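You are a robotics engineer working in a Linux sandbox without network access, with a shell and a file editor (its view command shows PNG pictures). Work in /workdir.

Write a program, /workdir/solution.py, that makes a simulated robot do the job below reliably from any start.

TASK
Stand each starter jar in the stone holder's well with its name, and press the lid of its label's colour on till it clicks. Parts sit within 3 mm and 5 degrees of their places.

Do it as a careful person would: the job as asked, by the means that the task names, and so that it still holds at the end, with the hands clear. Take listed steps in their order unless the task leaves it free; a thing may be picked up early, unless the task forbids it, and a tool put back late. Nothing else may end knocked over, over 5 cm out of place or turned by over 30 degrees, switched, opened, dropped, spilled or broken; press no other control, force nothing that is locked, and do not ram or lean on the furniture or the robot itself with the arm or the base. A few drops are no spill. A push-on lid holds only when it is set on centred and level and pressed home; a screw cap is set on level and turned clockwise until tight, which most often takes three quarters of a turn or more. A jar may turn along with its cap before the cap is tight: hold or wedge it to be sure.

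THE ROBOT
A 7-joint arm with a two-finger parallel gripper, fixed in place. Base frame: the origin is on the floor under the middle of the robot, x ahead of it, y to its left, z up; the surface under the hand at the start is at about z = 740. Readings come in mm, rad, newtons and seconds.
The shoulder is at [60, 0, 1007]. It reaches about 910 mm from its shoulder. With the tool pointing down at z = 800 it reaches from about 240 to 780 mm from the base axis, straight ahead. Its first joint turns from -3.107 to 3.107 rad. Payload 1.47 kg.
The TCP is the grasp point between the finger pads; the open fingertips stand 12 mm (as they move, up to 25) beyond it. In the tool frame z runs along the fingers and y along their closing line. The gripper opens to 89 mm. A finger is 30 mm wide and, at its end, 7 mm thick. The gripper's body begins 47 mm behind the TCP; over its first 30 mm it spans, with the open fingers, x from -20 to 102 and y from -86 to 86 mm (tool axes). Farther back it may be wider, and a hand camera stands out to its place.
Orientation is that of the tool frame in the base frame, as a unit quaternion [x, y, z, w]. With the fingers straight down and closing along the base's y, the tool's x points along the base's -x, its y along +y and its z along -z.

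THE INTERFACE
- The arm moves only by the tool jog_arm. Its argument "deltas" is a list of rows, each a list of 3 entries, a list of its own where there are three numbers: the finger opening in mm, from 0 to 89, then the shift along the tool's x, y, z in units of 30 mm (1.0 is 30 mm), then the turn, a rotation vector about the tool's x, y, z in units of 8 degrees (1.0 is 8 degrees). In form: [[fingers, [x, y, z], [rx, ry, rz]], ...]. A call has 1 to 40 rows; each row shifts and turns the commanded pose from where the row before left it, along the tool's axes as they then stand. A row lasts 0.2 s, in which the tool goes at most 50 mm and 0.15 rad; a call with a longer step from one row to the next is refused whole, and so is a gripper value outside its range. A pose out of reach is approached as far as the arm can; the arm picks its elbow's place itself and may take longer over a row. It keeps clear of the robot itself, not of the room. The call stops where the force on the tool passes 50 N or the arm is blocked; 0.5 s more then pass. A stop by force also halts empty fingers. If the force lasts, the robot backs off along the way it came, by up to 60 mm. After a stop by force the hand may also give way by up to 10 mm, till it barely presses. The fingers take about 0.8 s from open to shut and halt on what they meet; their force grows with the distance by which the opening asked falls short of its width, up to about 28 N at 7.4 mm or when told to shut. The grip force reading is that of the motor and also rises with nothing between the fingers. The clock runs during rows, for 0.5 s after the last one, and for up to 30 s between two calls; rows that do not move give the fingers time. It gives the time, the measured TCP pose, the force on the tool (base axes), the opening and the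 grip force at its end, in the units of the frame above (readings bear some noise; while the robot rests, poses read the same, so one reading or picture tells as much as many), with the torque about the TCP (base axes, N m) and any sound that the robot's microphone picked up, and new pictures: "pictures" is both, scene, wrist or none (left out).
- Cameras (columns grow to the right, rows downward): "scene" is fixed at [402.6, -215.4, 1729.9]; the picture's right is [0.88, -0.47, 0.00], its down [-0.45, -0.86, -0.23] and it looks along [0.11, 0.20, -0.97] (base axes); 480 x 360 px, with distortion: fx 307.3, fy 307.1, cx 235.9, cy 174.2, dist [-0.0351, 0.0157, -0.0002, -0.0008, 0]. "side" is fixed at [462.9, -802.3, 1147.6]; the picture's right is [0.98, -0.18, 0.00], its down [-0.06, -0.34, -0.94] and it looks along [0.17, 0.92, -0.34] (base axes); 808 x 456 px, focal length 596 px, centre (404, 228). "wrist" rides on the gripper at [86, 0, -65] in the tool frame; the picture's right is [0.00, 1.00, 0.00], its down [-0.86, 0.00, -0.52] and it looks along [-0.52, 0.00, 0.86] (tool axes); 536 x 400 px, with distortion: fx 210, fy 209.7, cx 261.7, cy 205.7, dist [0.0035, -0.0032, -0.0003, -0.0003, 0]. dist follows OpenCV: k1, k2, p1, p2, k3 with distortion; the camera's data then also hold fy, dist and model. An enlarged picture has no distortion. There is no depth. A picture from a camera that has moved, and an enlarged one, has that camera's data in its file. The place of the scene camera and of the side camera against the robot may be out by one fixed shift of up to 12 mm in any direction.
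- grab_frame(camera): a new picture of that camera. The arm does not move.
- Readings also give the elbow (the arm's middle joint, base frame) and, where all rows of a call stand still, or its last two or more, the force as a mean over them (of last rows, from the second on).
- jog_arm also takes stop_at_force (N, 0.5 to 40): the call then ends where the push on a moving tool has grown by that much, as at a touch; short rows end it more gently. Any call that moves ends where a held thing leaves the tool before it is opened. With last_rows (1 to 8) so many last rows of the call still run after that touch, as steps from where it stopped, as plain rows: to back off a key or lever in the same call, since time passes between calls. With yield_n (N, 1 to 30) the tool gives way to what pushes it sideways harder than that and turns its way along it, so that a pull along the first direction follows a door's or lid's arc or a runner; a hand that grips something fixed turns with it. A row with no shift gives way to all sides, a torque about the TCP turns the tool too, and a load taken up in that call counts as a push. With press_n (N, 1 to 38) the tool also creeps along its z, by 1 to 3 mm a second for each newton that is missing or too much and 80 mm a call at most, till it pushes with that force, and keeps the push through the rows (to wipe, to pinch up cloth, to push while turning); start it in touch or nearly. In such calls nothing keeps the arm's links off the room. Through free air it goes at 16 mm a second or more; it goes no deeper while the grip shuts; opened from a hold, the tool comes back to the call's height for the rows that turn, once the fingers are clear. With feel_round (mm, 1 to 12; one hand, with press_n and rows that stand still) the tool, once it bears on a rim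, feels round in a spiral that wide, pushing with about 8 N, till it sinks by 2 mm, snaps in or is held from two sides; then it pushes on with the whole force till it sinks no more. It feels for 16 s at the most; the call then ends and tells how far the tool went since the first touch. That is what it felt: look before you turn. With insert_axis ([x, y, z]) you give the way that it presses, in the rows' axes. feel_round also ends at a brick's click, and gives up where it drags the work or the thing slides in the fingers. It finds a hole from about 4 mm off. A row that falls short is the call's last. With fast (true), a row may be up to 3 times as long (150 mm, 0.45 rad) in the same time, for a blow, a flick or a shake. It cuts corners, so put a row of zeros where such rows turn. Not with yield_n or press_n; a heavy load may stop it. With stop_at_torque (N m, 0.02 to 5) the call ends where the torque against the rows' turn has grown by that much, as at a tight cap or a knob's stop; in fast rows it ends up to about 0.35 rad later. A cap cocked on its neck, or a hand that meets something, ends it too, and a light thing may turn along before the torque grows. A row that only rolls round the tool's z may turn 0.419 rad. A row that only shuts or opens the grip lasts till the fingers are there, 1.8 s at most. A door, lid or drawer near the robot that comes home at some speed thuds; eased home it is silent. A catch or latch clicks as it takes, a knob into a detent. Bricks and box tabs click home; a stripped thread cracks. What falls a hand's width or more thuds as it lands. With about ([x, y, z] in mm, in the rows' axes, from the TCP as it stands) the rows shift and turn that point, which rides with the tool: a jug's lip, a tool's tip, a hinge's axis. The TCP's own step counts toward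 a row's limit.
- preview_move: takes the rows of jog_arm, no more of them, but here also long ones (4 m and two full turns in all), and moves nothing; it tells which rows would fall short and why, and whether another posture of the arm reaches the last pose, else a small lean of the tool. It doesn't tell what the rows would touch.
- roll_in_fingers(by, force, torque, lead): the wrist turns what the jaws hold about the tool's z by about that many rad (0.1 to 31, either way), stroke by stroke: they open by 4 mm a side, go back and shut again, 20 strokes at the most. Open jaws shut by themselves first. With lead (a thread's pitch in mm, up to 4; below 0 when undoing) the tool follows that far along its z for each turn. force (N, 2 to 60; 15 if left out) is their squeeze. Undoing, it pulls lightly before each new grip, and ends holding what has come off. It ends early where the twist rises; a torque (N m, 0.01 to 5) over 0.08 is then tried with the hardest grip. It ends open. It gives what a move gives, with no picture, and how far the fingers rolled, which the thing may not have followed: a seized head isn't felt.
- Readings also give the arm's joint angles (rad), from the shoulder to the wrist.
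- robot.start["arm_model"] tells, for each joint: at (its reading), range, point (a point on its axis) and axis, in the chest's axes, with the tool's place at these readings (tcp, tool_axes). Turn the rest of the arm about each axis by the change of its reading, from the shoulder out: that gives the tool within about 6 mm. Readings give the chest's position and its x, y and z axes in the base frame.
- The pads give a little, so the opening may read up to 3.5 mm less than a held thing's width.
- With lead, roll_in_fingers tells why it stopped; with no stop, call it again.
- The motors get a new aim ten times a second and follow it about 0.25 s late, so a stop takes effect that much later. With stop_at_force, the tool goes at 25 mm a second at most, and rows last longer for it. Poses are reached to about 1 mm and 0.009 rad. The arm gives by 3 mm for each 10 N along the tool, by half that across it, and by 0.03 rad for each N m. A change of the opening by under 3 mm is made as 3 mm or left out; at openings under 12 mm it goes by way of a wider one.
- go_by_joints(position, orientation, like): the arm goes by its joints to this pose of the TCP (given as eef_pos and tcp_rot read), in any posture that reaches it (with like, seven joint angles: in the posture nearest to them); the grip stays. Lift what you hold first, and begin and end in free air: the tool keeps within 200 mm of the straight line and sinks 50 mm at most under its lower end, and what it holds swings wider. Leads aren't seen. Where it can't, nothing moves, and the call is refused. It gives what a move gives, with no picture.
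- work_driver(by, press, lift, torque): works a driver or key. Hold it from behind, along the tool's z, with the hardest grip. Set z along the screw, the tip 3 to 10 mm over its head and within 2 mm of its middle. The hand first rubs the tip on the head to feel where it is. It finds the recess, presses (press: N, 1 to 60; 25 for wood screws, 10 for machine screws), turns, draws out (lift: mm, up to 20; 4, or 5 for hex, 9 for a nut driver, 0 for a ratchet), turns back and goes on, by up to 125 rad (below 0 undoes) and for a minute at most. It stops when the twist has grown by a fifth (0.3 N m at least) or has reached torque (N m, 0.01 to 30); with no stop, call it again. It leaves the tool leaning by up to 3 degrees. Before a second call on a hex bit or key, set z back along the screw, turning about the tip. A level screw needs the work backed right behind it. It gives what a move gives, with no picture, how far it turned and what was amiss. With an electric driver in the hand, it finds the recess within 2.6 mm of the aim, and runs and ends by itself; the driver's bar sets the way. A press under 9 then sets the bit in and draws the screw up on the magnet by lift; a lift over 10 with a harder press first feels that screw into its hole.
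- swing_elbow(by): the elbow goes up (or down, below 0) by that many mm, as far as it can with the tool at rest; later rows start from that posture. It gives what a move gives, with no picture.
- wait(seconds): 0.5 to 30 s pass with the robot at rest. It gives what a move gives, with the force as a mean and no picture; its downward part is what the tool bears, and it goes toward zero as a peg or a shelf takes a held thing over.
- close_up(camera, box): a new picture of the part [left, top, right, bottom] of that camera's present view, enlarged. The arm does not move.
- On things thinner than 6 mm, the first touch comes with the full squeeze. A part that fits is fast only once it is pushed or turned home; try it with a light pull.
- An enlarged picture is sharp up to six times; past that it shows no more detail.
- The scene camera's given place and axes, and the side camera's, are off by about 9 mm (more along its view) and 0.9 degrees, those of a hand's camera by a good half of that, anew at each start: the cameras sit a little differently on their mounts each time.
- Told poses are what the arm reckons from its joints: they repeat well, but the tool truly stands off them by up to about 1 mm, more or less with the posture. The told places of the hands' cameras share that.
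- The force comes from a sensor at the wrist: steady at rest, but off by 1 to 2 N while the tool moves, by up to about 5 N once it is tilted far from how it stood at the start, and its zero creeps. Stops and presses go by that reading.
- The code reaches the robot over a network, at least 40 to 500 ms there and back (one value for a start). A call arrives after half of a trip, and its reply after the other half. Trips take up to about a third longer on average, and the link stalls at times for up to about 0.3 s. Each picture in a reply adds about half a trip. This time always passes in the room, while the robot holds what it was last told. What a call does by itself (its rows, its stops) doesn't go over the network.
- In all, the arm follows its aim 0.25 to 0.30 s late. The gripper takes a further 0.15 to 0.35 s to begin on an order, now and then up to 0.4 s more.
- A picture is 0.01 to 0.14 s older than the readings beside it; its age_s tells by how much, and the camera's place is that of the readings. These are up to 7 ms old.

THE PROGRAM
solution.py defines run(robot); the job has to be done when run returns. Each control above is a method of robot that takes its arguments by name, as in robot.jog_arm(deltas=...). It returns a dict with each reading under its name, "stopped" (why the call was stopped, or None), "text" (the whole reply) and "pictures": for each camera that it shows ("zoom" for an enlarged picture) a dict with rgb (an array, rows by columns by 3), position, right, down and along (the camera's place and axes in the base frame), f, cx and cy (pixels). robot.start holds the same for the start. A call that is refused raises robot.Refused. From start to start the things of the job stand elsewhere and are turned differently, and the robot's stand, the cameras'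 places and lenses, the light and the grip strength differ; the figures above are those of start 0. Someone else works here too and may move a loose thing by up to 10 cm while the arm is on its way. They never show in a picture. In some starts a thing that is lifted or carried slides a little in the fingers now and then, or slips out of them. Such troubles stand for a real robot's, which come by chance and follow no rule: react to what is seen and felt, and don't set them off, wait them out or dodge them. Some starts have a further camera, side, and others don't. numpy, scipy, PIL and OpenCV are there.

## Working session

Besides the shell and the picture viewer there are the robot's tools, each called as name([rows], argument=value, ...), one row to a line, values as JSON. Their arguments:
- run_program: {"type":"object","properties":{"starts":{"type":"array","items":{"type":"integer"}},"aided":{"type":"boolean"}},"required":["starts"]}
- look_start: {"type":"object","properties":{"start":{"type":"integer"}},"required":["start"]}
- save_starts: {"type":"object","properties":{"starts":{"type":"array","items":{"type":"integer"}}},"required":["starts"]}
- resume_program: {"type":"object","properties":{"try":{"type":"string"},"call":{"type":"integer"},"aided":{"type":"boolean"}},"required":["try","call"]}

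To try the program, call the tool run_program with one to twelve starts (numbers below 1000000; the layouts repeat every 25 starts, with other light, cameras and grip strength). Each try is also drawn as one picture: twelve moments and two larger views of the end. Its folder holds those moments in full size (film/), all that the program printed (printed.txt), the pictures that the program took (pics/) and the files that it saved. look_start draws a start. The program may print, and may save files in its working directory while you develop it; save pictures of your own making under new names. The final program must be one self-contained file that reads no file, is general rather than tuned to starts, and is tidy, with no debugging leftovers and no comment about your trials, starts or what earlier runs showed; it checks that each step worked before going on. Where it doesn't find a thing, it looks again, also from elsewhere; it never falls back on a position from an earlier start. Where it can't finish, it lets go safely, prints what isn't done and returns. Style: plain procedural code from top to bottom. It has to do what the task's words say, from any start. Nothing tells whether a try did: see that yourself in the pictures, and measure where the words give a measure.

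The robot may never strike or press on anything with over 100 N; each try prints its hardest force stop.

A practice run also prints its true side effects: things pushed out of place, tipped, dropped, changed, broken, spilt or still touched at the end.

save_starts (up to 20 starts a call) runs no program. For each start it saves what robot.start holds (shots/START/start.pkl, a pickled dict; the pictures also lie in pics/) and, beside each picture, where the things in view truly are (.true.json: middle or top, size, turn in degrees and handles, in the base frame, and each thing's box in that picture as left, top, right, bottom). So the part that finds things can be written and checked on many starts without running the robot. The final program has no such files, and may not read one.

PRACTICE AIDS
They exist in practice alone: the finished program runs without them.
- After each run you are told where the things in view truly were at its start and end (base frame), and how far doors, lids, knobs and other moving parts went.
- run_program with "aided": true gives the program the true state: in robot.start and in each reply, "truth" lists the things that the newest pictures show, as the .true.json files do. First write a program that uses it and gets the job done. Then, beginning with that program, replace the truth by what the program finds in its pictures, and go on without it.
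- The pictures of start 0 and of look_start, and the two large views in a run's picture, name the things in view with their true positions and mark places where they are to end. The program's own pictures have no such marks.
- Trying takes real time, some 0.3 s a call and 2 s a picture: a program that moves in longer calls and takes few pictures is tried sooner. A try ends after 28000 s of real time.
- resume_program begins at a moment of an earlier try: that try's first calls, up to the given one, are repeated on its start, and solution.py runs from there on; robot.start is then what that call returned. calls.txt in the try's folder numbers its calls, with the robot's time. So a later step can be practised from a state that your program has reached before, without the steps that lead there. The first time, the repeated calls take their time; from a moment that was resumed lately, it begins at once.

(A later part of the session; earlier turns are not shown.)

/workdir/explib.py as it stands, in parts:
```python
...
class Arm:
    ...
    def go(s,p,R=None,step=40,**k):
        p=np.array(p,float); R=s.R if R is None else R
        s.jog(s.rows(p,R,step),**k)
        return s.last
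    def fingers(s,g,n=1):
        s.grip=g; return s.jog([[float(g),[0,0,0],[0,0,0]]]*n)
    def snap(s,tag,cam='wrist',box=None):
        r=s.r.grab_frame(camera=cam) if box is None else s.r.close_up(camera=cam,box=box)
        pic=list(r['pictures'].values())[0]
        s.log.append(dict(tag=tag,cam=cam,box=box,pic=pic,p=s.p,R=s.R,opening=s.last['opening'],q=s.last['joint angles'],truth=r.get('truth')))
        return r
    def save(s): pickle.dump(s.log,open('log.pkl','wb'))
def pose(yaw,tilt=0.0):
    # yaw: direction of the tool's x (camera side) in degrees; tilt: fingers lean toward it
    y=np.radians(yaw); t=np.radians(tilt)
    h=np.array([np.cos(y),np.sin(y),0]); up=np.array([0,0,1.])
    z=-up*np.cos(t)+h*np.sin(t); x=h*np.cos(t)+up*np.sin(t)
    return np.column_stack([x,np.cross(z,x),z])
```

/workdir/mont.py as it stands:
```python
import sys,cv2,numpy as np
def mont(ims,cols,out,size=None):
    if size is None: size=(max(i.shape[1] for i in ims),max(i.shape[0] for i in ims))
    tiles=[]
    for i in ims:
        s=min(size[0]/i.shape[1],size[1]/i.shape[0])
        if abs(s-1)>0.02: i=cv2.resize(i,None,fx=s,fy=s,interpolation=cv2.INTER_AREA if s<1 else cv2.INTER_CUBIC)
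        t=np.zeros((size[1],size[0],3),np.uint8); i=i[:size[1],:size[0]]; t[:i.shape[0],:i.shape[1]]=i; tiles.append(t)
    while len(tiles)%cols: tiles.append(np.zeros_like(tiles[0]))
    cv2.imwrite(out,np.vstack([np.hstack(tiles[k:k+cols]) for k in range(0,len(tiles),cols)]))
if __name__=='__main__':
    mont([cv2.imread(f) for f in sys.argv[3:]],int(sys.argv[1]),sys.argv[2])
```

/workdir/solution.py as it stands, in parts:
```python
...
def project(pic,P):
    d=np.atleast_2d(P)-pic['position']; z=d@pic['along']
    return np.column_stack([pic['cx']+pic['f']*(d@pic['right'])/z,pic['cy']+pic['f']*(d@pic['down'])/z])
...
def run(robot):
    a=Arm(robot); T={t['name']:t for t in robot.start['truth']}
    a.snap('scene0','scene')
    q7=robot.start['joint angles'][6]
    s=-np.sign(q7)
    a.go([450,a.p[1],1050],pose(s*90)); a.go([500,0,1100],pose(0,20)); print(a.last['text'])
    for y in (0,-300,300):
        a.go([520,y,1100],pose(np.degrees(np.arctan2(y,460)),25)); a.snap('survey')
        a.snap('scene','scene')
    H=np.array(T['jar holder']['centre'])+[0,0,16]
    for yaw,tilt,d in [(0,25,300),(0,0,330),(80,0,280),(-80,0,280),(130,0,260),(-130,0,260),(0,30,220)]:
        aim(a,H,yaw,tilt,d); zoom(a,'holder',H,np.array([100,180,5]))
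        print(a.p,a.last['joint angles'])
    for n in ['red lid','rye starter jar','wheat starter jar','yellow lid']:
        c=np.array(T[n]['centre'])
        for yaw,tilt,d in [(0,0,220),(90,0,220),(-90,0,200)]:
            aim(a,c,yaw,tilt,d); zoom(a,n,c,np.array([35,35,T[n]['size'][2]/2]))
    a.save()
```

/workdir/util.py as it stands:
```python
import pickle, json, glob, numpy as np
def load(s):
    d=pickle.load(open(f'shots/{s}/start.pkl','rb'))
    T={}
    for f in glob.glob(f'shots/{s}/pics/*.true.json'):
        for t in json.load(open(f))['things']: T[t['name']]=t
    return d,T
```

View /workdir/pics/b.png

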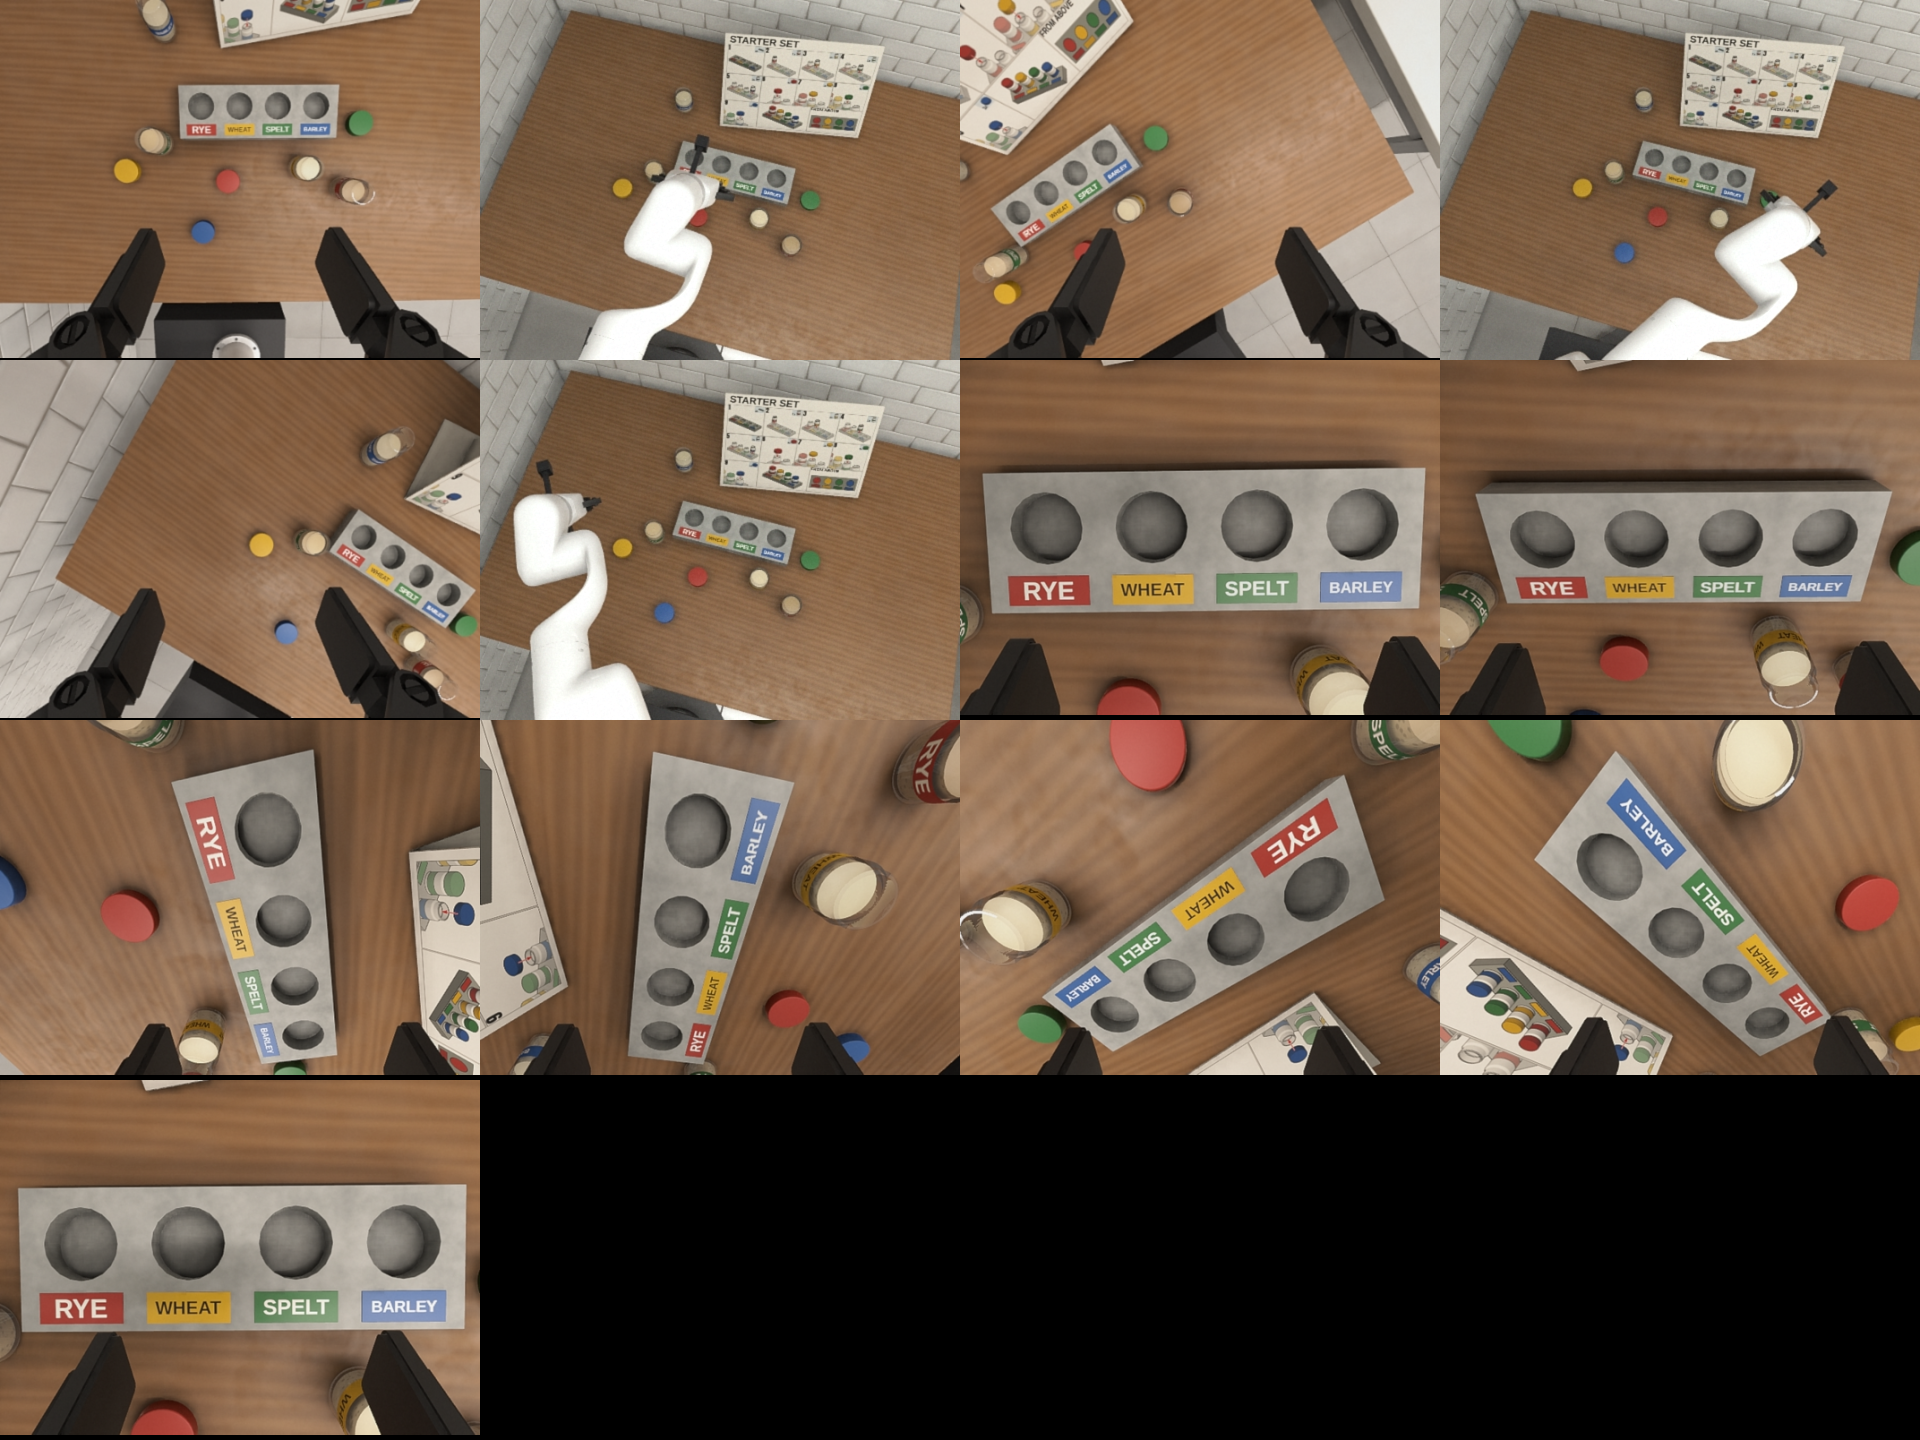

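View /workdir/pics/a.png

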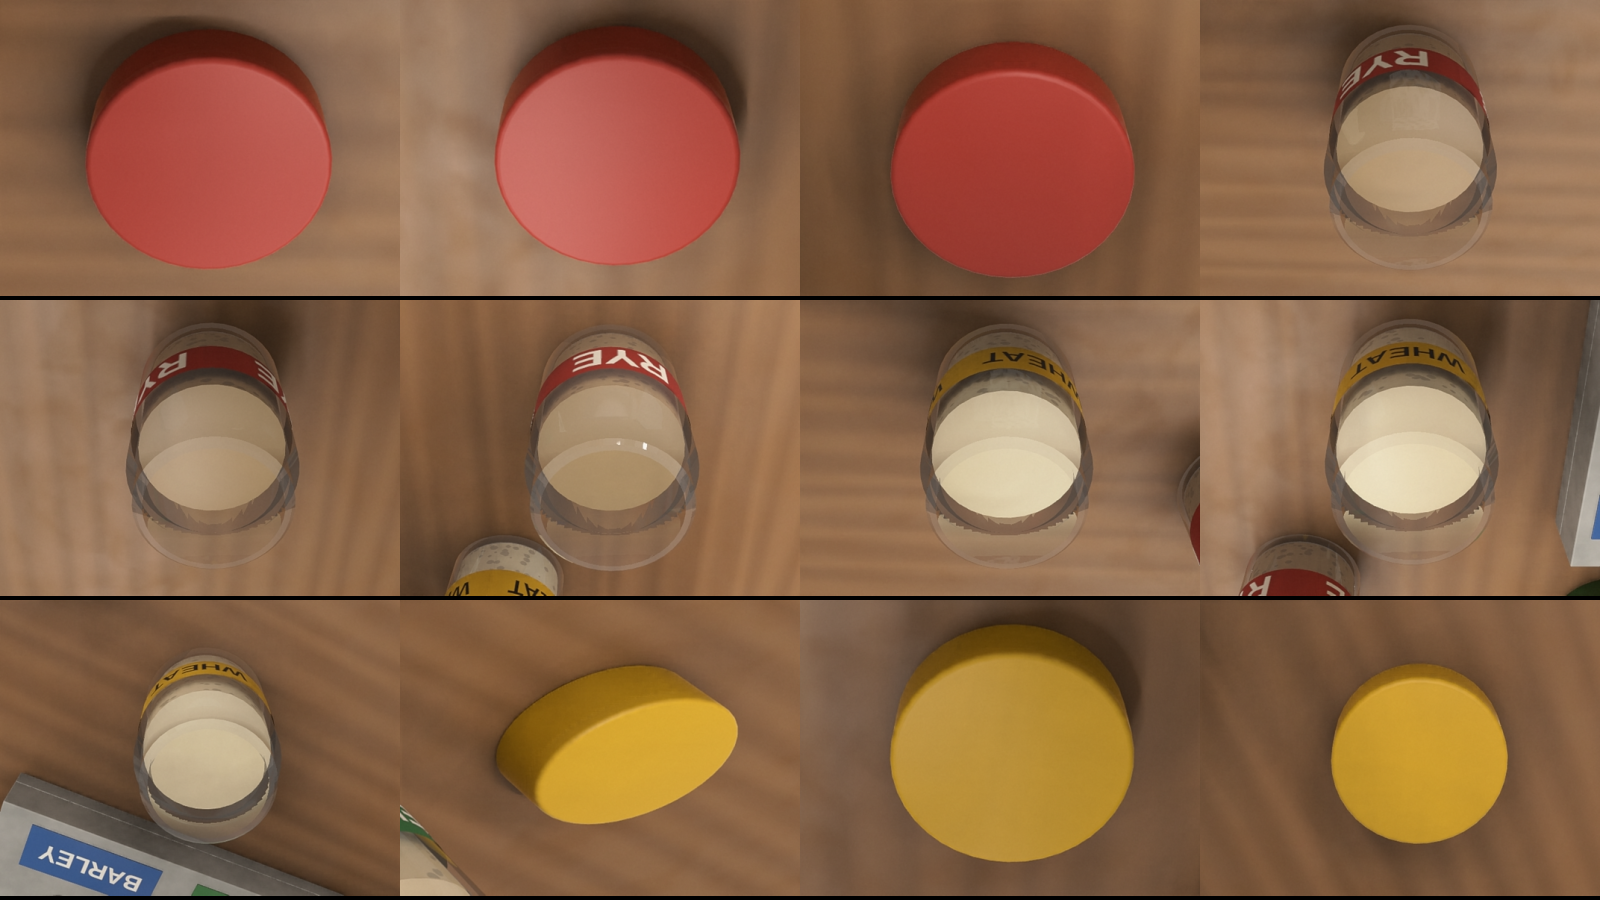

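```bash
cd /workdir; cat > geo1.py <<'E'
import pickle,numpy as np,cv2
from scipy.optimize import least_squares
from scipy.spatial.transform import Rotation as Rot
from scipy.ndimage import map_coordinates
def axes(p): return np.column_stack([p['right'],p['down'],p['along']])
def proj(p,P,mount,off=0.5):
    A=axes(p); c=p['position']+A@mount[:3]; A=A@Rot.from_rotvec(mount[3:6]/100).as_matrix()
    d=(P-c)@A; x=d[:,0]/d[:,2]; y=d[:,1]/d[:,2]
    if 'dist' in p:
        k1,k2,p1,p2,k3=p['dist']; r=x*x+y*y; g=1+k1*r+k2*r*r+k3*r**3
        x,y=x*g+2*p1*x*y+p2*(r+2*x*x),y*g+p1*(r+2*y*y)+2*p2*x*y
    return np.column_stack([p['cx']+p['f']*x-off,p['cy']+p.get('fy',p['f'])*y-off])
def hw(h,L):
    c,s=np.cos(h[3]/100),np.sin(h[3]/100); return L@np.array([[c,s,0],[-s,c,0],[0,0,1]])+h[:3]
def model(g):
    pitch,lw,lh,ly,wy,wr,lz,W,H=g; P=[];N=[];K=[]
    for i in range(4):
        x0=(i-1.5)*pitch
        for t in np.linspace(-.85,.85,12):
            for s in(-1,1): P.append([x0+t*lw/2,ly+s*lh/2,lz]);N.append([0,s,0]);K.append(i)
        for t in np.linspace(-.7,.7,6):
            for s in(-1,1): P.append([x0+s*lw/2,ly+t*lh/2,lz]);N.append([s,0,0]);K.append(i)
        for a in np.linspace(0,2*np.pi,47,endpoint=False):
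            P.append([x0+wr*np.cos(a),wy+wr*np.sin(a),0]);N.append([np.cos(a),np.sin(a),0]);K.append(4)
    for s in(-1,1):
        for t in np.linspace(-.95,.95,30): P.append([t*W/2,s*H/2,0]);N.append([0,s,0]);K.append(5)
        for t in np.linspace(-.9,.9,15): P.append([s*W/2,t*H/2,0]);N.append([s,0,0]);K.append(5)
    return np.array(P,float),np.array(N,float),np.array(K)
def edges(S,uv,n,rng):
    t=np.arange(-rng,rng+.01,.5); X=uv[:,None]+t[None,:,None]*n[:,None]
    v=map_coordinates(S,[X[...,1],X[...,0]],order=1,cval=np.nan)
    g=v[:,:-2]-v[:,2:]; g=np.nan_to_num(g); i=np.clip(g.argmax(1),1,g.shape[1]-2); r=np.arange(len(uv))
    a,b,c=g[r,i-1],g[r,i],g[r,i+1]; d=np.clip(.5*(a-c)/np.minimum(a-2*b+c,-1e-6),-1,1)
    return uv+n*(t[i+1]+d*.5)[:,None],b
def scores(p):
    I=cv2.GaussianBlur(p['rgb'].astype(np.float32),(0,0),.8); R,G,B=I.transpose(2,0,1)
    return [R-G,G-B,G-R,B-R,-(R+G+B)/3,B]
def calib(views,h0,g0,free_g=True,off=.5):
    x=np.r_[np.zeros(6),h0,g0]; S=[scores(p) for p in views]
    for rngmm in(10,6,3,1.5,1.2):
        P,N,K=model(x[10:]); obs=[]
        for p,s in zip(views,S):
            uv=proj(p,hw(x[6:10],P),x[:6],off); T=np.cross(N,[0,0,1]); tv=proj(p,hw(x[6:10],P+T),x[:6],off)-uv; nv=proj(p,hw(x[6:10],P+N),x[:6],off)-uv
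            n=np.column_stack([-tv[:,1],tv[:,0]]); sc=np.median(np.linalg.norm(n,axis=1)); n/=np.linalg.norm(n,axis=1)[:,None]; n*=np.sign((n*nv).sum(1))[:,None]
            e=np.zeros_like(uv); w=np.zeros(len(uv))
            for k in range(6):
                e[K==k],w[K==k]=edges(s[k],uv[K==k],n[K==k],max(2.5,rngmm*sc))
            ok=(w>5)&((K<4)|(rngmm<5)); obs.append((p,e,n,ok,sc))
        def res(x):
            W=hw(x[6:10],model(x[10:])[0])
            return np.concatenate([((proj(p,W,x[:6],off)-e)*n).sum(1)[ok]/sc for p,e,n,ok,sc in obs]+[(x[10:]-g0)*(.01 if free_g and rngmm<5 else 100)])
        r=least_squares(res,x,loss='cauchy',f_scale=max(.3,rngmm/5)); x=r.x
    return x,r.fun,obs
if __name__=='__main__':
  np.set_printoptions(precision=2,suppress=True,linewidth=170)
  for run,h0 in((0,[701,61,772,np.radians(-84)*100]),(6,[680,-50,772,np.radians(-90)*100])):
    L=pickle.load(open(f'runs/004_start{run}/log.pkl','rb'))
    for tag,off in(('holder',.5),('holder',0),('holder_full',.5)):
        V=[e['pic'] for e in L if e['tag']==tag]
        x,f,obs=calib(V,np.array(h0),np.array([82,64,24,-37,13,28,.3,340,110.]),off=off)
        print(run,tag,off,x[:6],x[6:10],x[10:],np.median(abs(f)).round(3))
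        if tag=='holder' and off==.5:
            pickle.dump(x,open(f'cal{run}.pkl','wb'))
            for p,e,n,ok,sc in obs:
                P=model(x[10:])[0]
                r=least_squares(lambda h:((proj(p,hw(np.r_[h[:2],x[8],h[2]],P),x[:6])-e)*n).sum(1)[ok]/sc,x[[6,7,9]],loss='cauchy',f_scale=.3)
                print('    ',r.x-x[[6,7,9]],np.median(abs(r.fun)).round(3),ok.sum())
E
python3 geo1.py
```

```text
0 holder 0.5 [-1.29 -2.45 -7.74  0.03  0.02 -0.62] [ 699.54   60.88  770.94 -145.29] [ 81.47  63.35  23.58 -36.78  11.89  27.6    0.88 337.75 109.38] 0.164
     [0.1  0.43 0.03] 0.086 422
     [-0.01 -0.26 -0.1 ] 0.097 422
     [ 0.08 -0.13 -0.  ] 0.091 422
     [ 0.06 -0.14  0.01] 0.102 422
     [ 0.02 -0.14  0.07] 0.097 420
     [-0.16  0.21 -0.02] 0.109 419
     [-0.2   0.81 -0.  ] 0.115 416
0 holder 0 [-1.06 -2.26 -8.24 -0.03  0.1  -0.71] [ 699.53   60.87  770.73 -145.21] [ 81.64  63.48  23.64 -36.86  11.92  27.65   0.9  338.41 109.63] 0.162
0 holder_full 0.5 [-1.12 -2.44 -8.72 -0.02 -0.03 -0.55] [ 699.5    60.92  770.8  -145.37] [ 81.75  63.5   23.69 -36.91  11.97  27.62   0.93 339.04 109.92] 0.194
6 holder 0.5 [-2.83 -0.68  5.72 -0.28 -0.16  0.41] [ 680.01  -49.13  771.63 -156.88] [ 81.25  63.27  23.56 -36.67  11.88  27.56   0.9  336.91 109.03] 0.165
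     [ 0.05 -0.01 -0.05] 0.085 422
     [-0.1  -0.17 -0.12] 0.099 422
     [-0.07 -0.11 -0.18] 0.138 422
     [ 0.09 -0.57 -0.09] 0.101 422
     [0.01 0.2  0.18] 0.118 422
     [0.03 0.13 0.03] 0.101 422
     [-0.08  0.83  0.18] 0.089 422
6 holder 0 [-2.17 -0.41  4.58 -0.32 -0.25  0.67] [ 679.99  -49.13  771.46 -157.17] [ 81.6   63.52  23.67 -36.85  11.93  27.68   0.89 338.3  109.55] 0.183
6 holder_full 0.5 [-2.92 -0.6   4.62 -0.3  -0.14  0.34] [ 679.96  -49.16  771.37 -156.79] [ 81.61  63.46  23.7  -36.8   11.95  27.6    1.   338.66 109.64] 0.204
```

```bash
cd /workdir; cat > col1.py <<'E'
from util import *
import cv2
from geo1 import proj
import matplotlib; matplotlib.use('Agg'); import matplotlib.pyplot as plt
E
python3 col1.py 2>&1 | tail -1; cat > col1.py <<'E'
from util import *
import cv2
from geo1 import proj
np.set_printoptions(precision=2,suppress=True,linewidth=200)
S={}
for s in range(40):
    d,T=load(s)
    for cam in('wrist','scene'):
        p=d['pictures'][cam]; I=p['rgb'].astype(float)
        tr=json.load(open(f'shots/{s}/pics/000_{cam}.true.json'))['things']
        hsv=cv2.cvtColor(p['rgb'],cv2.COLOR_RGB2HSV)
        m=(hsv[...,1]>60)&(hsv[...,0]>4)&(hsv[...,0]<17)&(hsv[...,2]>60)
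        def add(n,c): S.setdefault((cam,n),[]).append(np.r_[c.mean(),(c[0]+c[2]-2*c[1])/c.sum(),(c[0]-c[2])/c.sum(),cv2.cvtColor(c[None,None].astype(np.float32)/255,cv2.COLOR_RGB2HSV)[0,0][:2]])
        add('table',np.median(I[m],0))
        m=(hsv[...,1]<50)&(hsv[...,2]>120); add('white',np.median(I[m],0))
        for t in tr:
            if 'lid' in t['name']:
                l,tp,r,b=t['box']; u,v=(l+r)//2,(tp+b)//2
                c=np.median(I[v-2:v+3,u-2:u+3].reshape(-1,3),0)
                if c.max()-c.min()>35: add(t['name'],c)
for k,v in sorted(S.items()):
    v=np.array(v); v[:,3]=(v[:,3]+60)%360-60; print(k,len(v),np.percentile(v,[0,5,50,95,100],axis=0).T.reshape(-1))
E
python3 col1.py
```

```text
ModuleNotFoundError: No module named 'matplotlib'Traceback (most recent call last):
  File "/workdir/col1.py", line 18, in <module>
    l,tp,r,b=t['box']; u,v=(l+r)//2,(tp+b)//2
             ~^^^^^^^
KeyError: 'box'
```

```bash
cd /workdir; sed -i "s/if 'lid' in t\['name'\]:/if 'lid' in t['name'] and 'box' in t:/" col1.py; python3 col1.py
```

```text
('scene', 'blue lid') 40 [ 74.67  90.88 107.17 135.68 142.     0.04   0.05   0.07   0.09   0.1   -0.32  -0.31  -0.25  -0.19  -0.16 215.   216.52 218.32 219.81 223.45   0.37   0.43   0.54   0.61   0.64]
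('scene', 'green lid') 38 [ 72.    74.67  87.83 108.67 113.67  -0.39  -0.38  -0.35  -0.3   -0.25  -0.09  -0.04  -0.02   0.01   0.03 109.5  117.11 125.59 134.31 144.64   0.32   0.36   0.41   0.44   0.5 ]
('scene', 'red lid') 38 [ 71.67  75.98  90.33 112.3  119.33   0.22   0.24   0.31   0.34   0.35   0.19   0.27   0.36   0.41   0.42  -3.69   2.17   4.42   6.01   7.5    0.44   0.53   0.64   0.69   0.7 ]
('scene', 'table') 40 [ 76.    80.32  90.5  110.02 113.67  -0.01   0.01   0.02   0.04   0.06   0.11   0.17   0.2    0.23   0.25  22.11  24.16  26.59  28.41  32.     0.29   0.4    0.46   0.51   0.54]
('scene', 'white') 40 [148.33 153.92 168.33 192.1  208.67  -0.02  -0.02   0.     0.02   0.03  -0.06  -0.01   0.02   0.05   0.06  10.    11.95  36.   216.2  225.     0.01   0.02   0.06   0.16   0.17]
('scene', 'yellow lid') 40 [101.33 108.32 125.   153.75 158.67  -0.23  -0.19  -0.16  -0.13  -0.1    0.31   0.33   0.38   0.41   0.42  37.34  40.75  42.97  45.55  52.11   0.69   0.7    0.77   0.8    0.8 ]
('wrist', 'blue lid') 39 [ 95.33 101.3  122.   142.97 154.67   0.     0.04   0.06   0.09   0.09  -0.33  -0.32  -0.29  -0.23   0.18  30.   214.52 216.59 218.33 218.57   0.43   0.51   0.59   0.63   0.64]
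('wrist', 'green lid') 36 [ 72.33  87.42 102.17 122.42 152.    -0.39  -0.39  -0.37  -0.27  -0.26  -0.05  -0.05  -0.02   0.     0.02 114.92 118.44 125.73 134.12 136.     0.32   0.34   0.42   0.45   0.48]
('wrist', 'red lid') 38 [ 75.67  85.62 104.5  126.17 148.67   0.27   0.29   0.33   0.34   0.35   0.31   0.33   0.38   0.42   0.42   2.61   2.88   4.6    5.82   6.72   0.58   0.6    0.65   0.69   0.7 ]
('wrist', 'table') 40 [ 89.67  96.78 117.   132.68 156.33  -0.01   0.     0.02   0.03   0.04   0.16   0.17   0.2    0.23   0.24  24.71  24.92  27.43  30.    31.     0.38   0.4    0.46   0.51   0.52]
('wrist', 'white') 40 [161.   163.33 188.83 221.43 238.33  -0.02  -0.02  -0.01   0.01   0.01  -0.02  -0.01   0.02   0.04   0.05   0.    16.66  38.7  231.5  285.     0.01   0.02   0.05   0.12   0.15]
('wrist', 'yellow lid') 37 [101.   130.07 151.67 177.33 184.    -0.23  -0.21  -0.17  -0.15  -0.15   0.33   0.34   0.37   0.4    0.41  41.41  41.91  44.    48.52  50.92   0.71   0.72   0.76   0.79   0.8 ]
numpy/_core/fromnumeric.py:3860: RuntimeWarning: Mean of empty slice.
  return _methods._mean(a, axis=axis, dtype=dtype,
numpy/_core/_methods.py:136: RuntimeWarning: invalid value encountered in divide
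  ret = um.true_divide(
```

```bash
cd /workdir; cat > geo2.py <<'E'
from geo1 import *
np.set_printoptions(precision=2,suppress=True,linewidth=170)
def sc(p):
    I=cv2.GaussianBlur(p['rgb'].astype(np.float32),(0,0),.8); R,G,B=I.transpose(2,0,1)
    return dict(red=R+B-2*G,yellow=1.5*G-B-.5*R,lum=(R+G+B)/3)
def arcs(cam,c,spec):
    P=[];T=[];N=[];K=[]
    d=cam[:2]-c[:2]; a0=np.arctan2(d[1],d[0])
    for k,(z,r,lo,hi,out,_) in enumerate(spec):
        a=a0+np.radians(np.linspace(lo,hi,40)); rad=np.column_stack([np.cos(a),np.sin(a),0*a])
        P.append(c+rad*r+[0,0,z]); T.append(np.cross([0,0,1],rad)); N.append(rad if out==0 else rad*0+[0,0,out]); K+=[k]*40
    return np.vstack(P),np.vstack(T),np.vstack(N),np.array(K)
def fit(V,mount,c0,specf,g0,name):
    x=np.r_[c0[:2],g0]; S=[sc(p) for p in V]
    for rng in(4,2,1,.8):
        obs=[]
        for p,s in zip(V,S):
            cam=p['position']+axes(p)@mount[:3]; c=np.r_[x[:2],c0[2]]
            P,T,N,K=arcs(cam,c,specf(x[2:])); uv=proj(p,P,mount); tv=proj(p,P+T*.1,mount)-uv; nv=proj(p,P+N,mount)-uv
            n=np.column_stack([-tv[:,1],tv[:,0]]); s_=p['f']/np.linalg.norm(cam-c); n/=np.linalg.norm(n,axis=1)[:,None]; n*=np.sign((n*nv).sum(1))[:,None]
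            e=np.zeros_like(uv); w=np.zeros(len(uv))
            for k,sp in enumerate(specf(x[2:])): e[K==k],w[K==k]=edges(s[sp[5]],uv[K==k],n[K==k],max(2.5,rng*s_))
            obs.append((p,cam,e,n,w>2,s_))
        def res(x): return np.concatenate([((proj(p,arcs(cam,np.r_[x[:2],c0[2]],specf(x[2:]))[0],mount)-e)*n).sum(1)[ok]/s_ for p,cam,e,n,ok,s_ in obs]+[(x[2:]-g0)*.05])
        r=least_squares(res,x,loss='cauchy',f_scale=.3); x=r.x
    print(name,c0,x,np.median(abs(r.fun)).round(2))
for run,h0 in((0,[701,61,772,np.radians(-84)*100]),(6,[680,-50,772,np.radians(-90)*100])):
    L=pickle.load(open(f'runs/004_start{run}/log.pkl','rb'))
    x,f,obs=calib([e['pic'] for e in L if e['tag']=='holder'],np.array(h0),np.array([82,63.8,23.75,-37,12,27.8,.9,340,110.]),free_g=False)
    print(x[:10],np.median(abs(f))); m=x[:6]; z=x[8]-32
    for n,col in(('red lid','red'),('yellow lid','yellow'),('rye starter jar','red'),('wheat starter jar','yellow')):
        E=[e for e in L if e['tag']==n]; t=[t for t in E[0]['truth'] if t['name']==n][0]; c0=np.r_[t['centre'][:2],z]
        V=[e['pic'] for e in E]
        if 'lid' in n: fit(V,m,c0,lambda g:[(g[0],g[1],95,265,0,col),(g[2],g[3],-70,70,0,col)],np.array([15.3,27.2,0,27.5]),n)
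        else: fit(V,m,c0,lambda g:[(g[0],g[2],-60,60,-1,col),(g[1],g[2],-60,60,1,col),(g[3],g[4],0,355,0,'lum')],np.array([22,39,27.3,51,24]),n)
E
python3 geo2.py
cat > tab.py <<'E'
from util import *
from geo1 import proj
import cv2
from mont import mont
ims=[]
xs=np.arange(1400,0,-5.);ys=np.arange(1200,-1200,-5.)
X,Y=np.meshgrid(xs,ys,indexing='ij'); P=np.column_stack([X.ravel(),Y.ravel(),0*X.ravel()+740])
for s in [0,1,2,3,6,9,10,15,16,18,20,21]:
    acc=[]
    d,T=load(s); p=d['pictures']['scene']
    uv=proj(p,P,np.zeros(6)).astype(np.float32).reshape(*X.shape,2)
    im=cv2.remap(p['rgb'],uv[...,0],uv[...,1],cv2.INTER_LINEAR)[...,::-1].copy()
    for y in range(-1000,1001,200): cv2.line(im,(int((1200-y)/5),0),(int((1200-y)/5),8),(0,255,255) if y else (0,0,255),2)
    for x in range(0,1400,200): cv2.line(im,(0,int((1400-x)/5)),(8,int((1400-x)/5)),(0,255,255),2)
    cv2.line(im,(120,0),(120,280),(0,255,0),1);cv2.line(im,(360,0),(360,280),(0,255,0),1)
    cv2.putText(im,str(s),(15,270),0,.8,(0,255,255),2); ims.append(im)
mont(ims,3,'pics/a.png')
E
python3 tab.py
```

```text
[  -1.14   -2.41   -9.51    0.04   -0.02   -0.67  699.48   60.88  770.85 -145.25] 0.1769905936438705
red lid [393.   164.   738.85] [391.55 163.93  16.11  27.24   0.62  27.21] 0.14
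yellow lid [515.   329.   738.85] [514.35 329.16  15.92  27.18   1.14  27.45] 0.12
rye starter jar [ 411.   -241.    738.85] [ 410.24 -239.53   26.83   44.82   27.2    50.75   24.15] 0.1
wheat starter jar [ 622.   -337.    738.85] [ 620.23 -336.55   26.56   44.22   27.2    54.37   24.21] 0.12
[  -2.8    -0.59    3.24   -0.27   -0.17    0.38  679.98  -49.15  771.6  -156.85] 0.1776280084570561
red lid [528.   17.  739.6] [528.54  18.8   15.68  27.34   0.75  27.55] 0.04
yellow lid [554.  252.  739.6] [553.61 253.26  14.53  26.96  -0.46  27.74] 0.1
rye starter jar [ 510.  -253.   739.6] [ 510.02 -252.52   26.75   44.74   27.2    50.89   24.22] 0.11
wheat starter jar [ 559.  -152.   739.6] [ 558.61 -150.69   26.95   44.64   27.46   54.33   24.3 ] 0.14
```

View /workdir/pics/a.png

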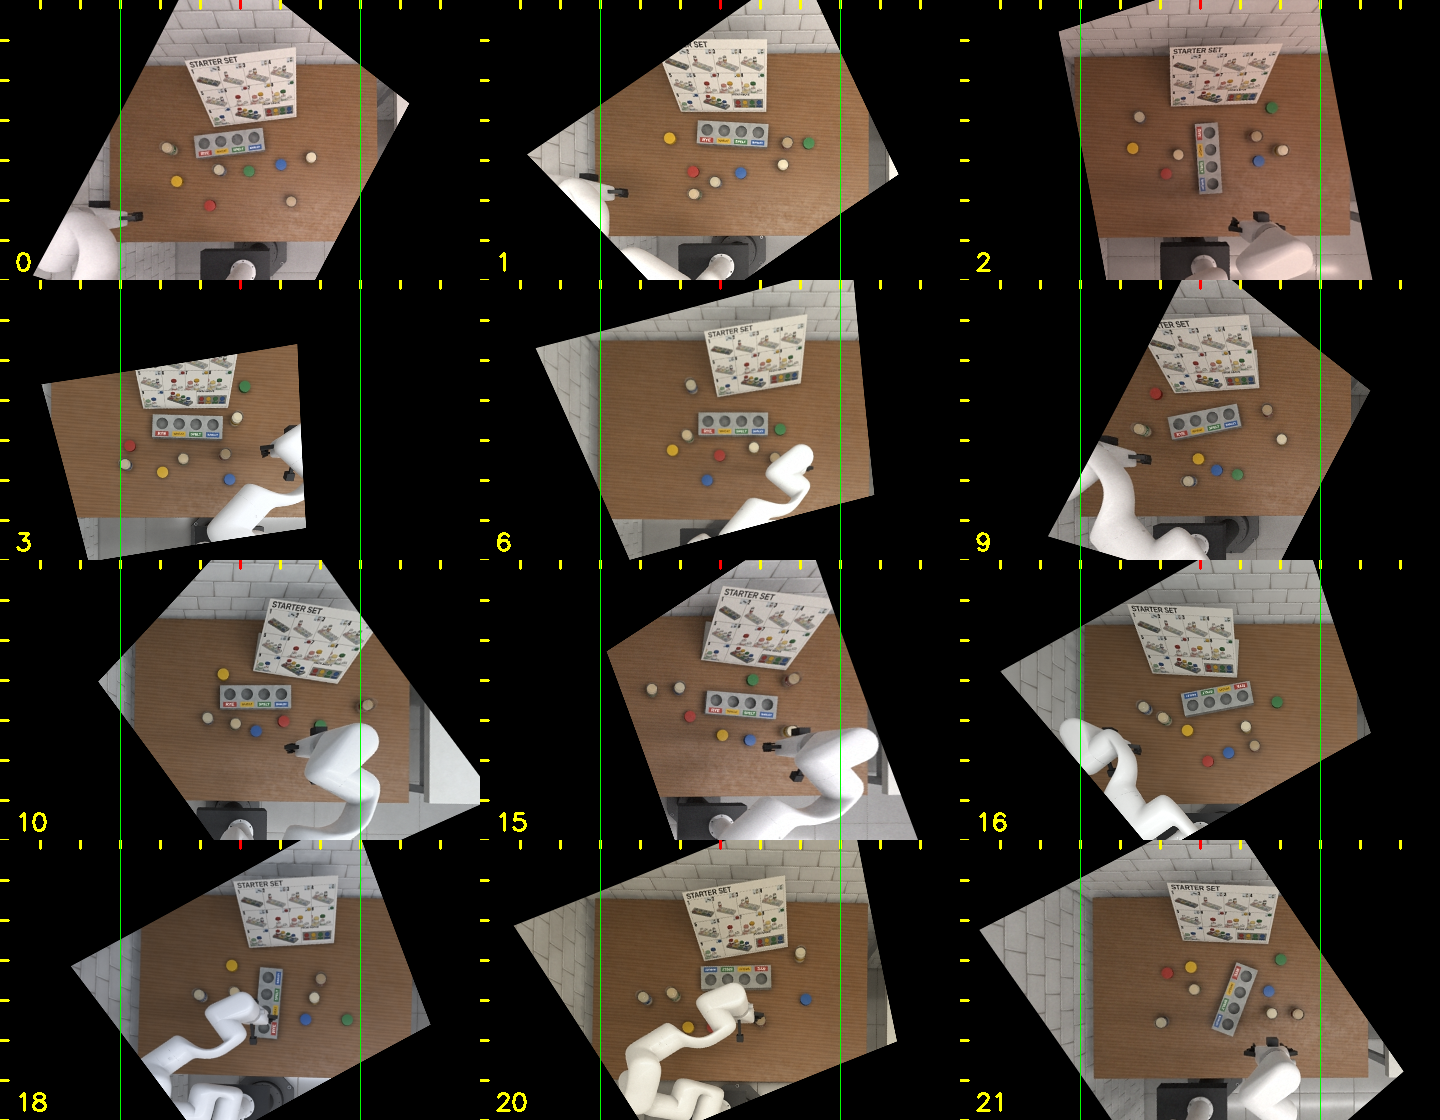

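```bash
cd /workdir; python3 -c "
from util import *
d,T=load(0); p=d['pictures']['side']
def on(u,v,z):
    r=p['along']+p['right']*(u-p['cx'])/p['f']+p['down']*(v-p['cy'])/p['f']; return p['position']+r*(z-p['position'][2])/r[2]
a=np.radians(7);M=np.array([[np.cos(a),np.sin(a)],[-np.sin(a),np.cos(a)]])
for n,u,v,z in(('foot near',650,376,740),('foot far',498,247,740),('top near',801,147,1005),('top far',583,93,1005),('plate back',779,351,740)):
    P=on(u,v,z); print(n,P.round(),(M@(P[:2]-[910,-51])).round())
"
cat explib.py > solution.py; cat >> solution.py <<'E'
def campose(robot):
    p=robot.close_up(camera='wrist',box=[200,100,340,200])['pictures']['zoom']
    A=np.column_stack([p['right'],p['down'],p['along']]); M=np.array([[0,-.8558,-.5173],[1,0,0],[0,-.5173,.8558]])
    R=A@M.T; return p['position']-R@[86.2,0,-64.1],R
def run(robot):
    np.set_printoptions(precision=2,suppress=True)
    a=Arm(robot)
    a.go([450,250,1000],pose(90)); a.go([460,-100,1000],pose(-10))
    a.go([510,-430,950],pose(-8)); 
    a.snap('g','side',[230,20,750,456])
    a.go([510,-430,950],pose(82)); a.snap('g','side',[230,20,750,456])
    a.fingers(62); a.snap('g','side',[230,20,750,456])
    a.fingers(0); a.snap('g','side',[230,20,750,456])
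    a.go([400,0,950],pose(0))
    for w in (0,55,89):
        a.fingers(w); a.go([400,0,775],pose(0)); r=a.go([400,0,745],pose(0),stop_at_force=3); r=robot.wait(seconds=.5); print(w,r['opening'],r['eef_pos'],r['mean force']); a.last=r
        a.go([400,0,780])
    a.go([600,-100,950],pose(0)); a.go([690,50,900],pose(80)); 
    print(a.p, campose(robot)[0], campose(robot)[0],robot.wait(seconds=.5)['eef_pos'])
    p0,R=campose(robot)
    for d in ([.5,0,0],[.5,0,0],[-.5,0,0],[-.5,0,0],[0,.5,0],[0,.3,0],[0,-1,0],[0,0,-5],[0,0,-10],[0,0,-20],[0,0,35],[1,0,0],[0,0,0],[0,0,-20]):
        r=robot.jog_arm(deltas=[[89,(R.T@d/30).tolist(),[0,0,0]],[89,[0,0,0],[0,0,0]]])
        p1,R1=campose(robot); print(d,p1-p0,np.array(r['eef_pos'])-p1,Rot.from_matrix(R1@R.T).as_rotvec()*1000); p0=p1
    a.save()
E
```

```text
foot near [ 857. -259.  740.] [ -78. -200.]
foot far [812. 166. 740.] [-71. 227.]
top near [1013. -237. 1005.] [  79. -198.]
top far [ 984.  236. 1005.] [108. 276.]
plate back [1050. -238.  740.] [ 116. -202.]
```

run_program(starts=[0], aided=true)

```text
start 0: the program ran to its end; ended at 71 s after 60 calls; force stops 0; side effects: none; picture: runs/005_start0/film.png
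truly, at the start (base frame, mm): jar holder middle [701.0, 61.0, 756.0], turned -84.0 degrees; rye starter jar middle [411.0, -241.0, 781.0], turned -78.0 degrees; wheat starter jar middle [622.0, -337.0, 781.0], turned 107.0 degrees; spelt starter jar middle [672.0, 353.0, 781.0], turned -53.0 degrees; barley starter jar middle [566.0, 106.0, 781.0], turned -128.0 degrees; red lid middle [393.0, 164.0, 748.0], turned 79.0 degrees; yellow lid middle [515.0, 329.0, 748.0], turned 114.0 degrees; green lid middle [563.0, -32.0, 748.0], turned 12.0 degrees; blue lid middle [596.0, -192.0, 748.0], turned -12.0 degrees
truly, at the end (base frame, mm): jar holder middle [701.0, 61.0, 756.0], turned -84.0 degrees; rye starter jar middle [411.0, -241.0, 781.0], turned -78.0 degrees; wheat starter jar middle [622.0, -337.0, 781.0], turned 107.0 degrees; spelt starter jar middle [672.0, 353.0, 781.0], turned -53.0 degrees; barley starter jar middle [566.0, 106.0, 781.0], turned -128.0 degrees; red lid middle [393.0, 164.0, 748.0], turned 79.0 degrees; yellow lid middle [515.0, 329.0, 748.0], turned 114.0 degrees; green lid middle [563.0, -32.0, 748.0], turned 12.0 degrees; blue lid middle [596.0, -192.0, 748.0], turned -12.0 degrees; leaflet middle [910.0, -51.0, 873.0], turned -83.0 degrees
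STOP stopped in row 1: the force on the tool changed by as much as was asked; the commanded pose now lies on the row's line, as far along as the tool got
0 0.0 [400.3, 0.6, 764.3] [0.12, 0.07, 0.76]
STOP stopped in row 1: the force on the tool changed by as much as was asked; the commanded pose now lies on the row's line, as far along as the tool got
55 55.1 [399.9, -0.2, 761.8] [0.3, 0.24, 1.02]
STOP stopped in row 1: the force on the tool changed by as much as was asked; the commanded pose now lies on the row's line, as far along as the tool got
89 88.9 [400.3, 0.1, 752.2] [0.08, 0.04, 0.75]
[690.8  49.9 900.9] [690.36  51.03 900.2 ] [690.3   50.74 900.38] [690.6, 50.3, 900.4]
[0.5, 0, 0] [0. 0. 0.] [ 0.32 -0.44 -0.1 ] [-0.01 -0.05 -0.  ]
[0.5, 0, 0] [ 0.88 -0.42 -0.06] [ 0.44 -0.32  0.07] [-0.44 -0.09 -0.31]
[-0.5, 0, 0] [-0.8  0.7  0.1] [ 0.24 -0.72  0.27] [-0.43  0.12 -0.11]
[-0.5, 0, 0] [ 0. -0.  0.] [ 0.24 -0.82  0.27] [-0.39  0.17 -0.1 ]
[0, 0.5, 0] [-0.01  0.    0.  ] [ 0.25 -0.72  0.27] [-0.42  0.22 -0.13]
[0, 0.3, 0] [-0.59  1.4   0.1 ] [ 0.43 -0.62 -0.03] [-0.43 -0.21 -0.32]
[0, -1, 0] [ 0.48 -1.51 -0.18] [ 0.35 -0.51  0.05] [-0.65  0.16 -0.22]
[0, 0, -5] [-0.22  0.12 -4.62] [ 0.77 -0.53 -0.03] [-0.31  0.57 -0.21]
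[0, 0, -10] [  0.54  -0.61 -10.1 ] [ 0.33 -0.42  0.07] [-0.43  0.15 -0.02]
[0, 0, -20] [ -0.72   0.48 -20.19] [ 0.75 -0.6   0.25] [-0.56  0.37 -0.02]
[0, 0, 35] [ 0.33 -0.59 35.28] [ 0.62 -0.61  0.38] [-0.44 -0.23 -0.2 ]
[1, 0, 0] [ 0.68  1.09 -0.17] [ 0.53 -0.7  -0.05] [-0.64 -0.05 -0.21]
[0, 0, 0] [-0.  -0.1  0. ] [ 0.54 -0.7  -0.05] [-0.64 -0.07 -0.3 ]
[0, 0, -20] [  0.58  -0.91 -19.78] [ 0.36 -0.6  -0.07] [-0.77  0.49 -0.1 ]
```

```bash
cd /workdir; cat > grip.py <<'E'
from geo1 import *
from mont import mont
L=pickle.load(open('runs/005_start0/log.pkl','rb')); ims=[]
for i,e in enumerate(L):
    p=e['pic']; R=e['R']
    u=np.arange(-130,130,.6); z=np.arange(-270,50,.6); U,Z=np.meshgrid(u,z)
    ax=0 if i==0 else 1
    P=e['p']+U.reshape(-1,1)*R[:,ax]+Z.reshape(-1,1)*R[:,2]
    uv=proj(p,P,np.zeros(6)).astype(np.float32).reshape(*U.shape,2)
    im=cv2.remap(p['rgb'],uv[...,0],uv[...,1],cv2.INTER_CUBIC)[...,::-1]; im=(255*(im/255.)**.7).astype(np.uint8).copy()
    for k in range(-120,121,20): cv2.line(im,(int((k+130)/.6),0),(int((k+130)/.6),600),(0,0,255) if k==0 else (0,200,0),1)
    for k in range(-260,41,20): cv2.line(im,(0,int((k+270)/.6)),(600,int((k+270)/.6)),(0,0,255) if k==0 else (0,200,0),1)
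    ims.append(im)
mont(ims,4,'pics/a.png')
E
python3 grip.py
```

```text
(no output)
```

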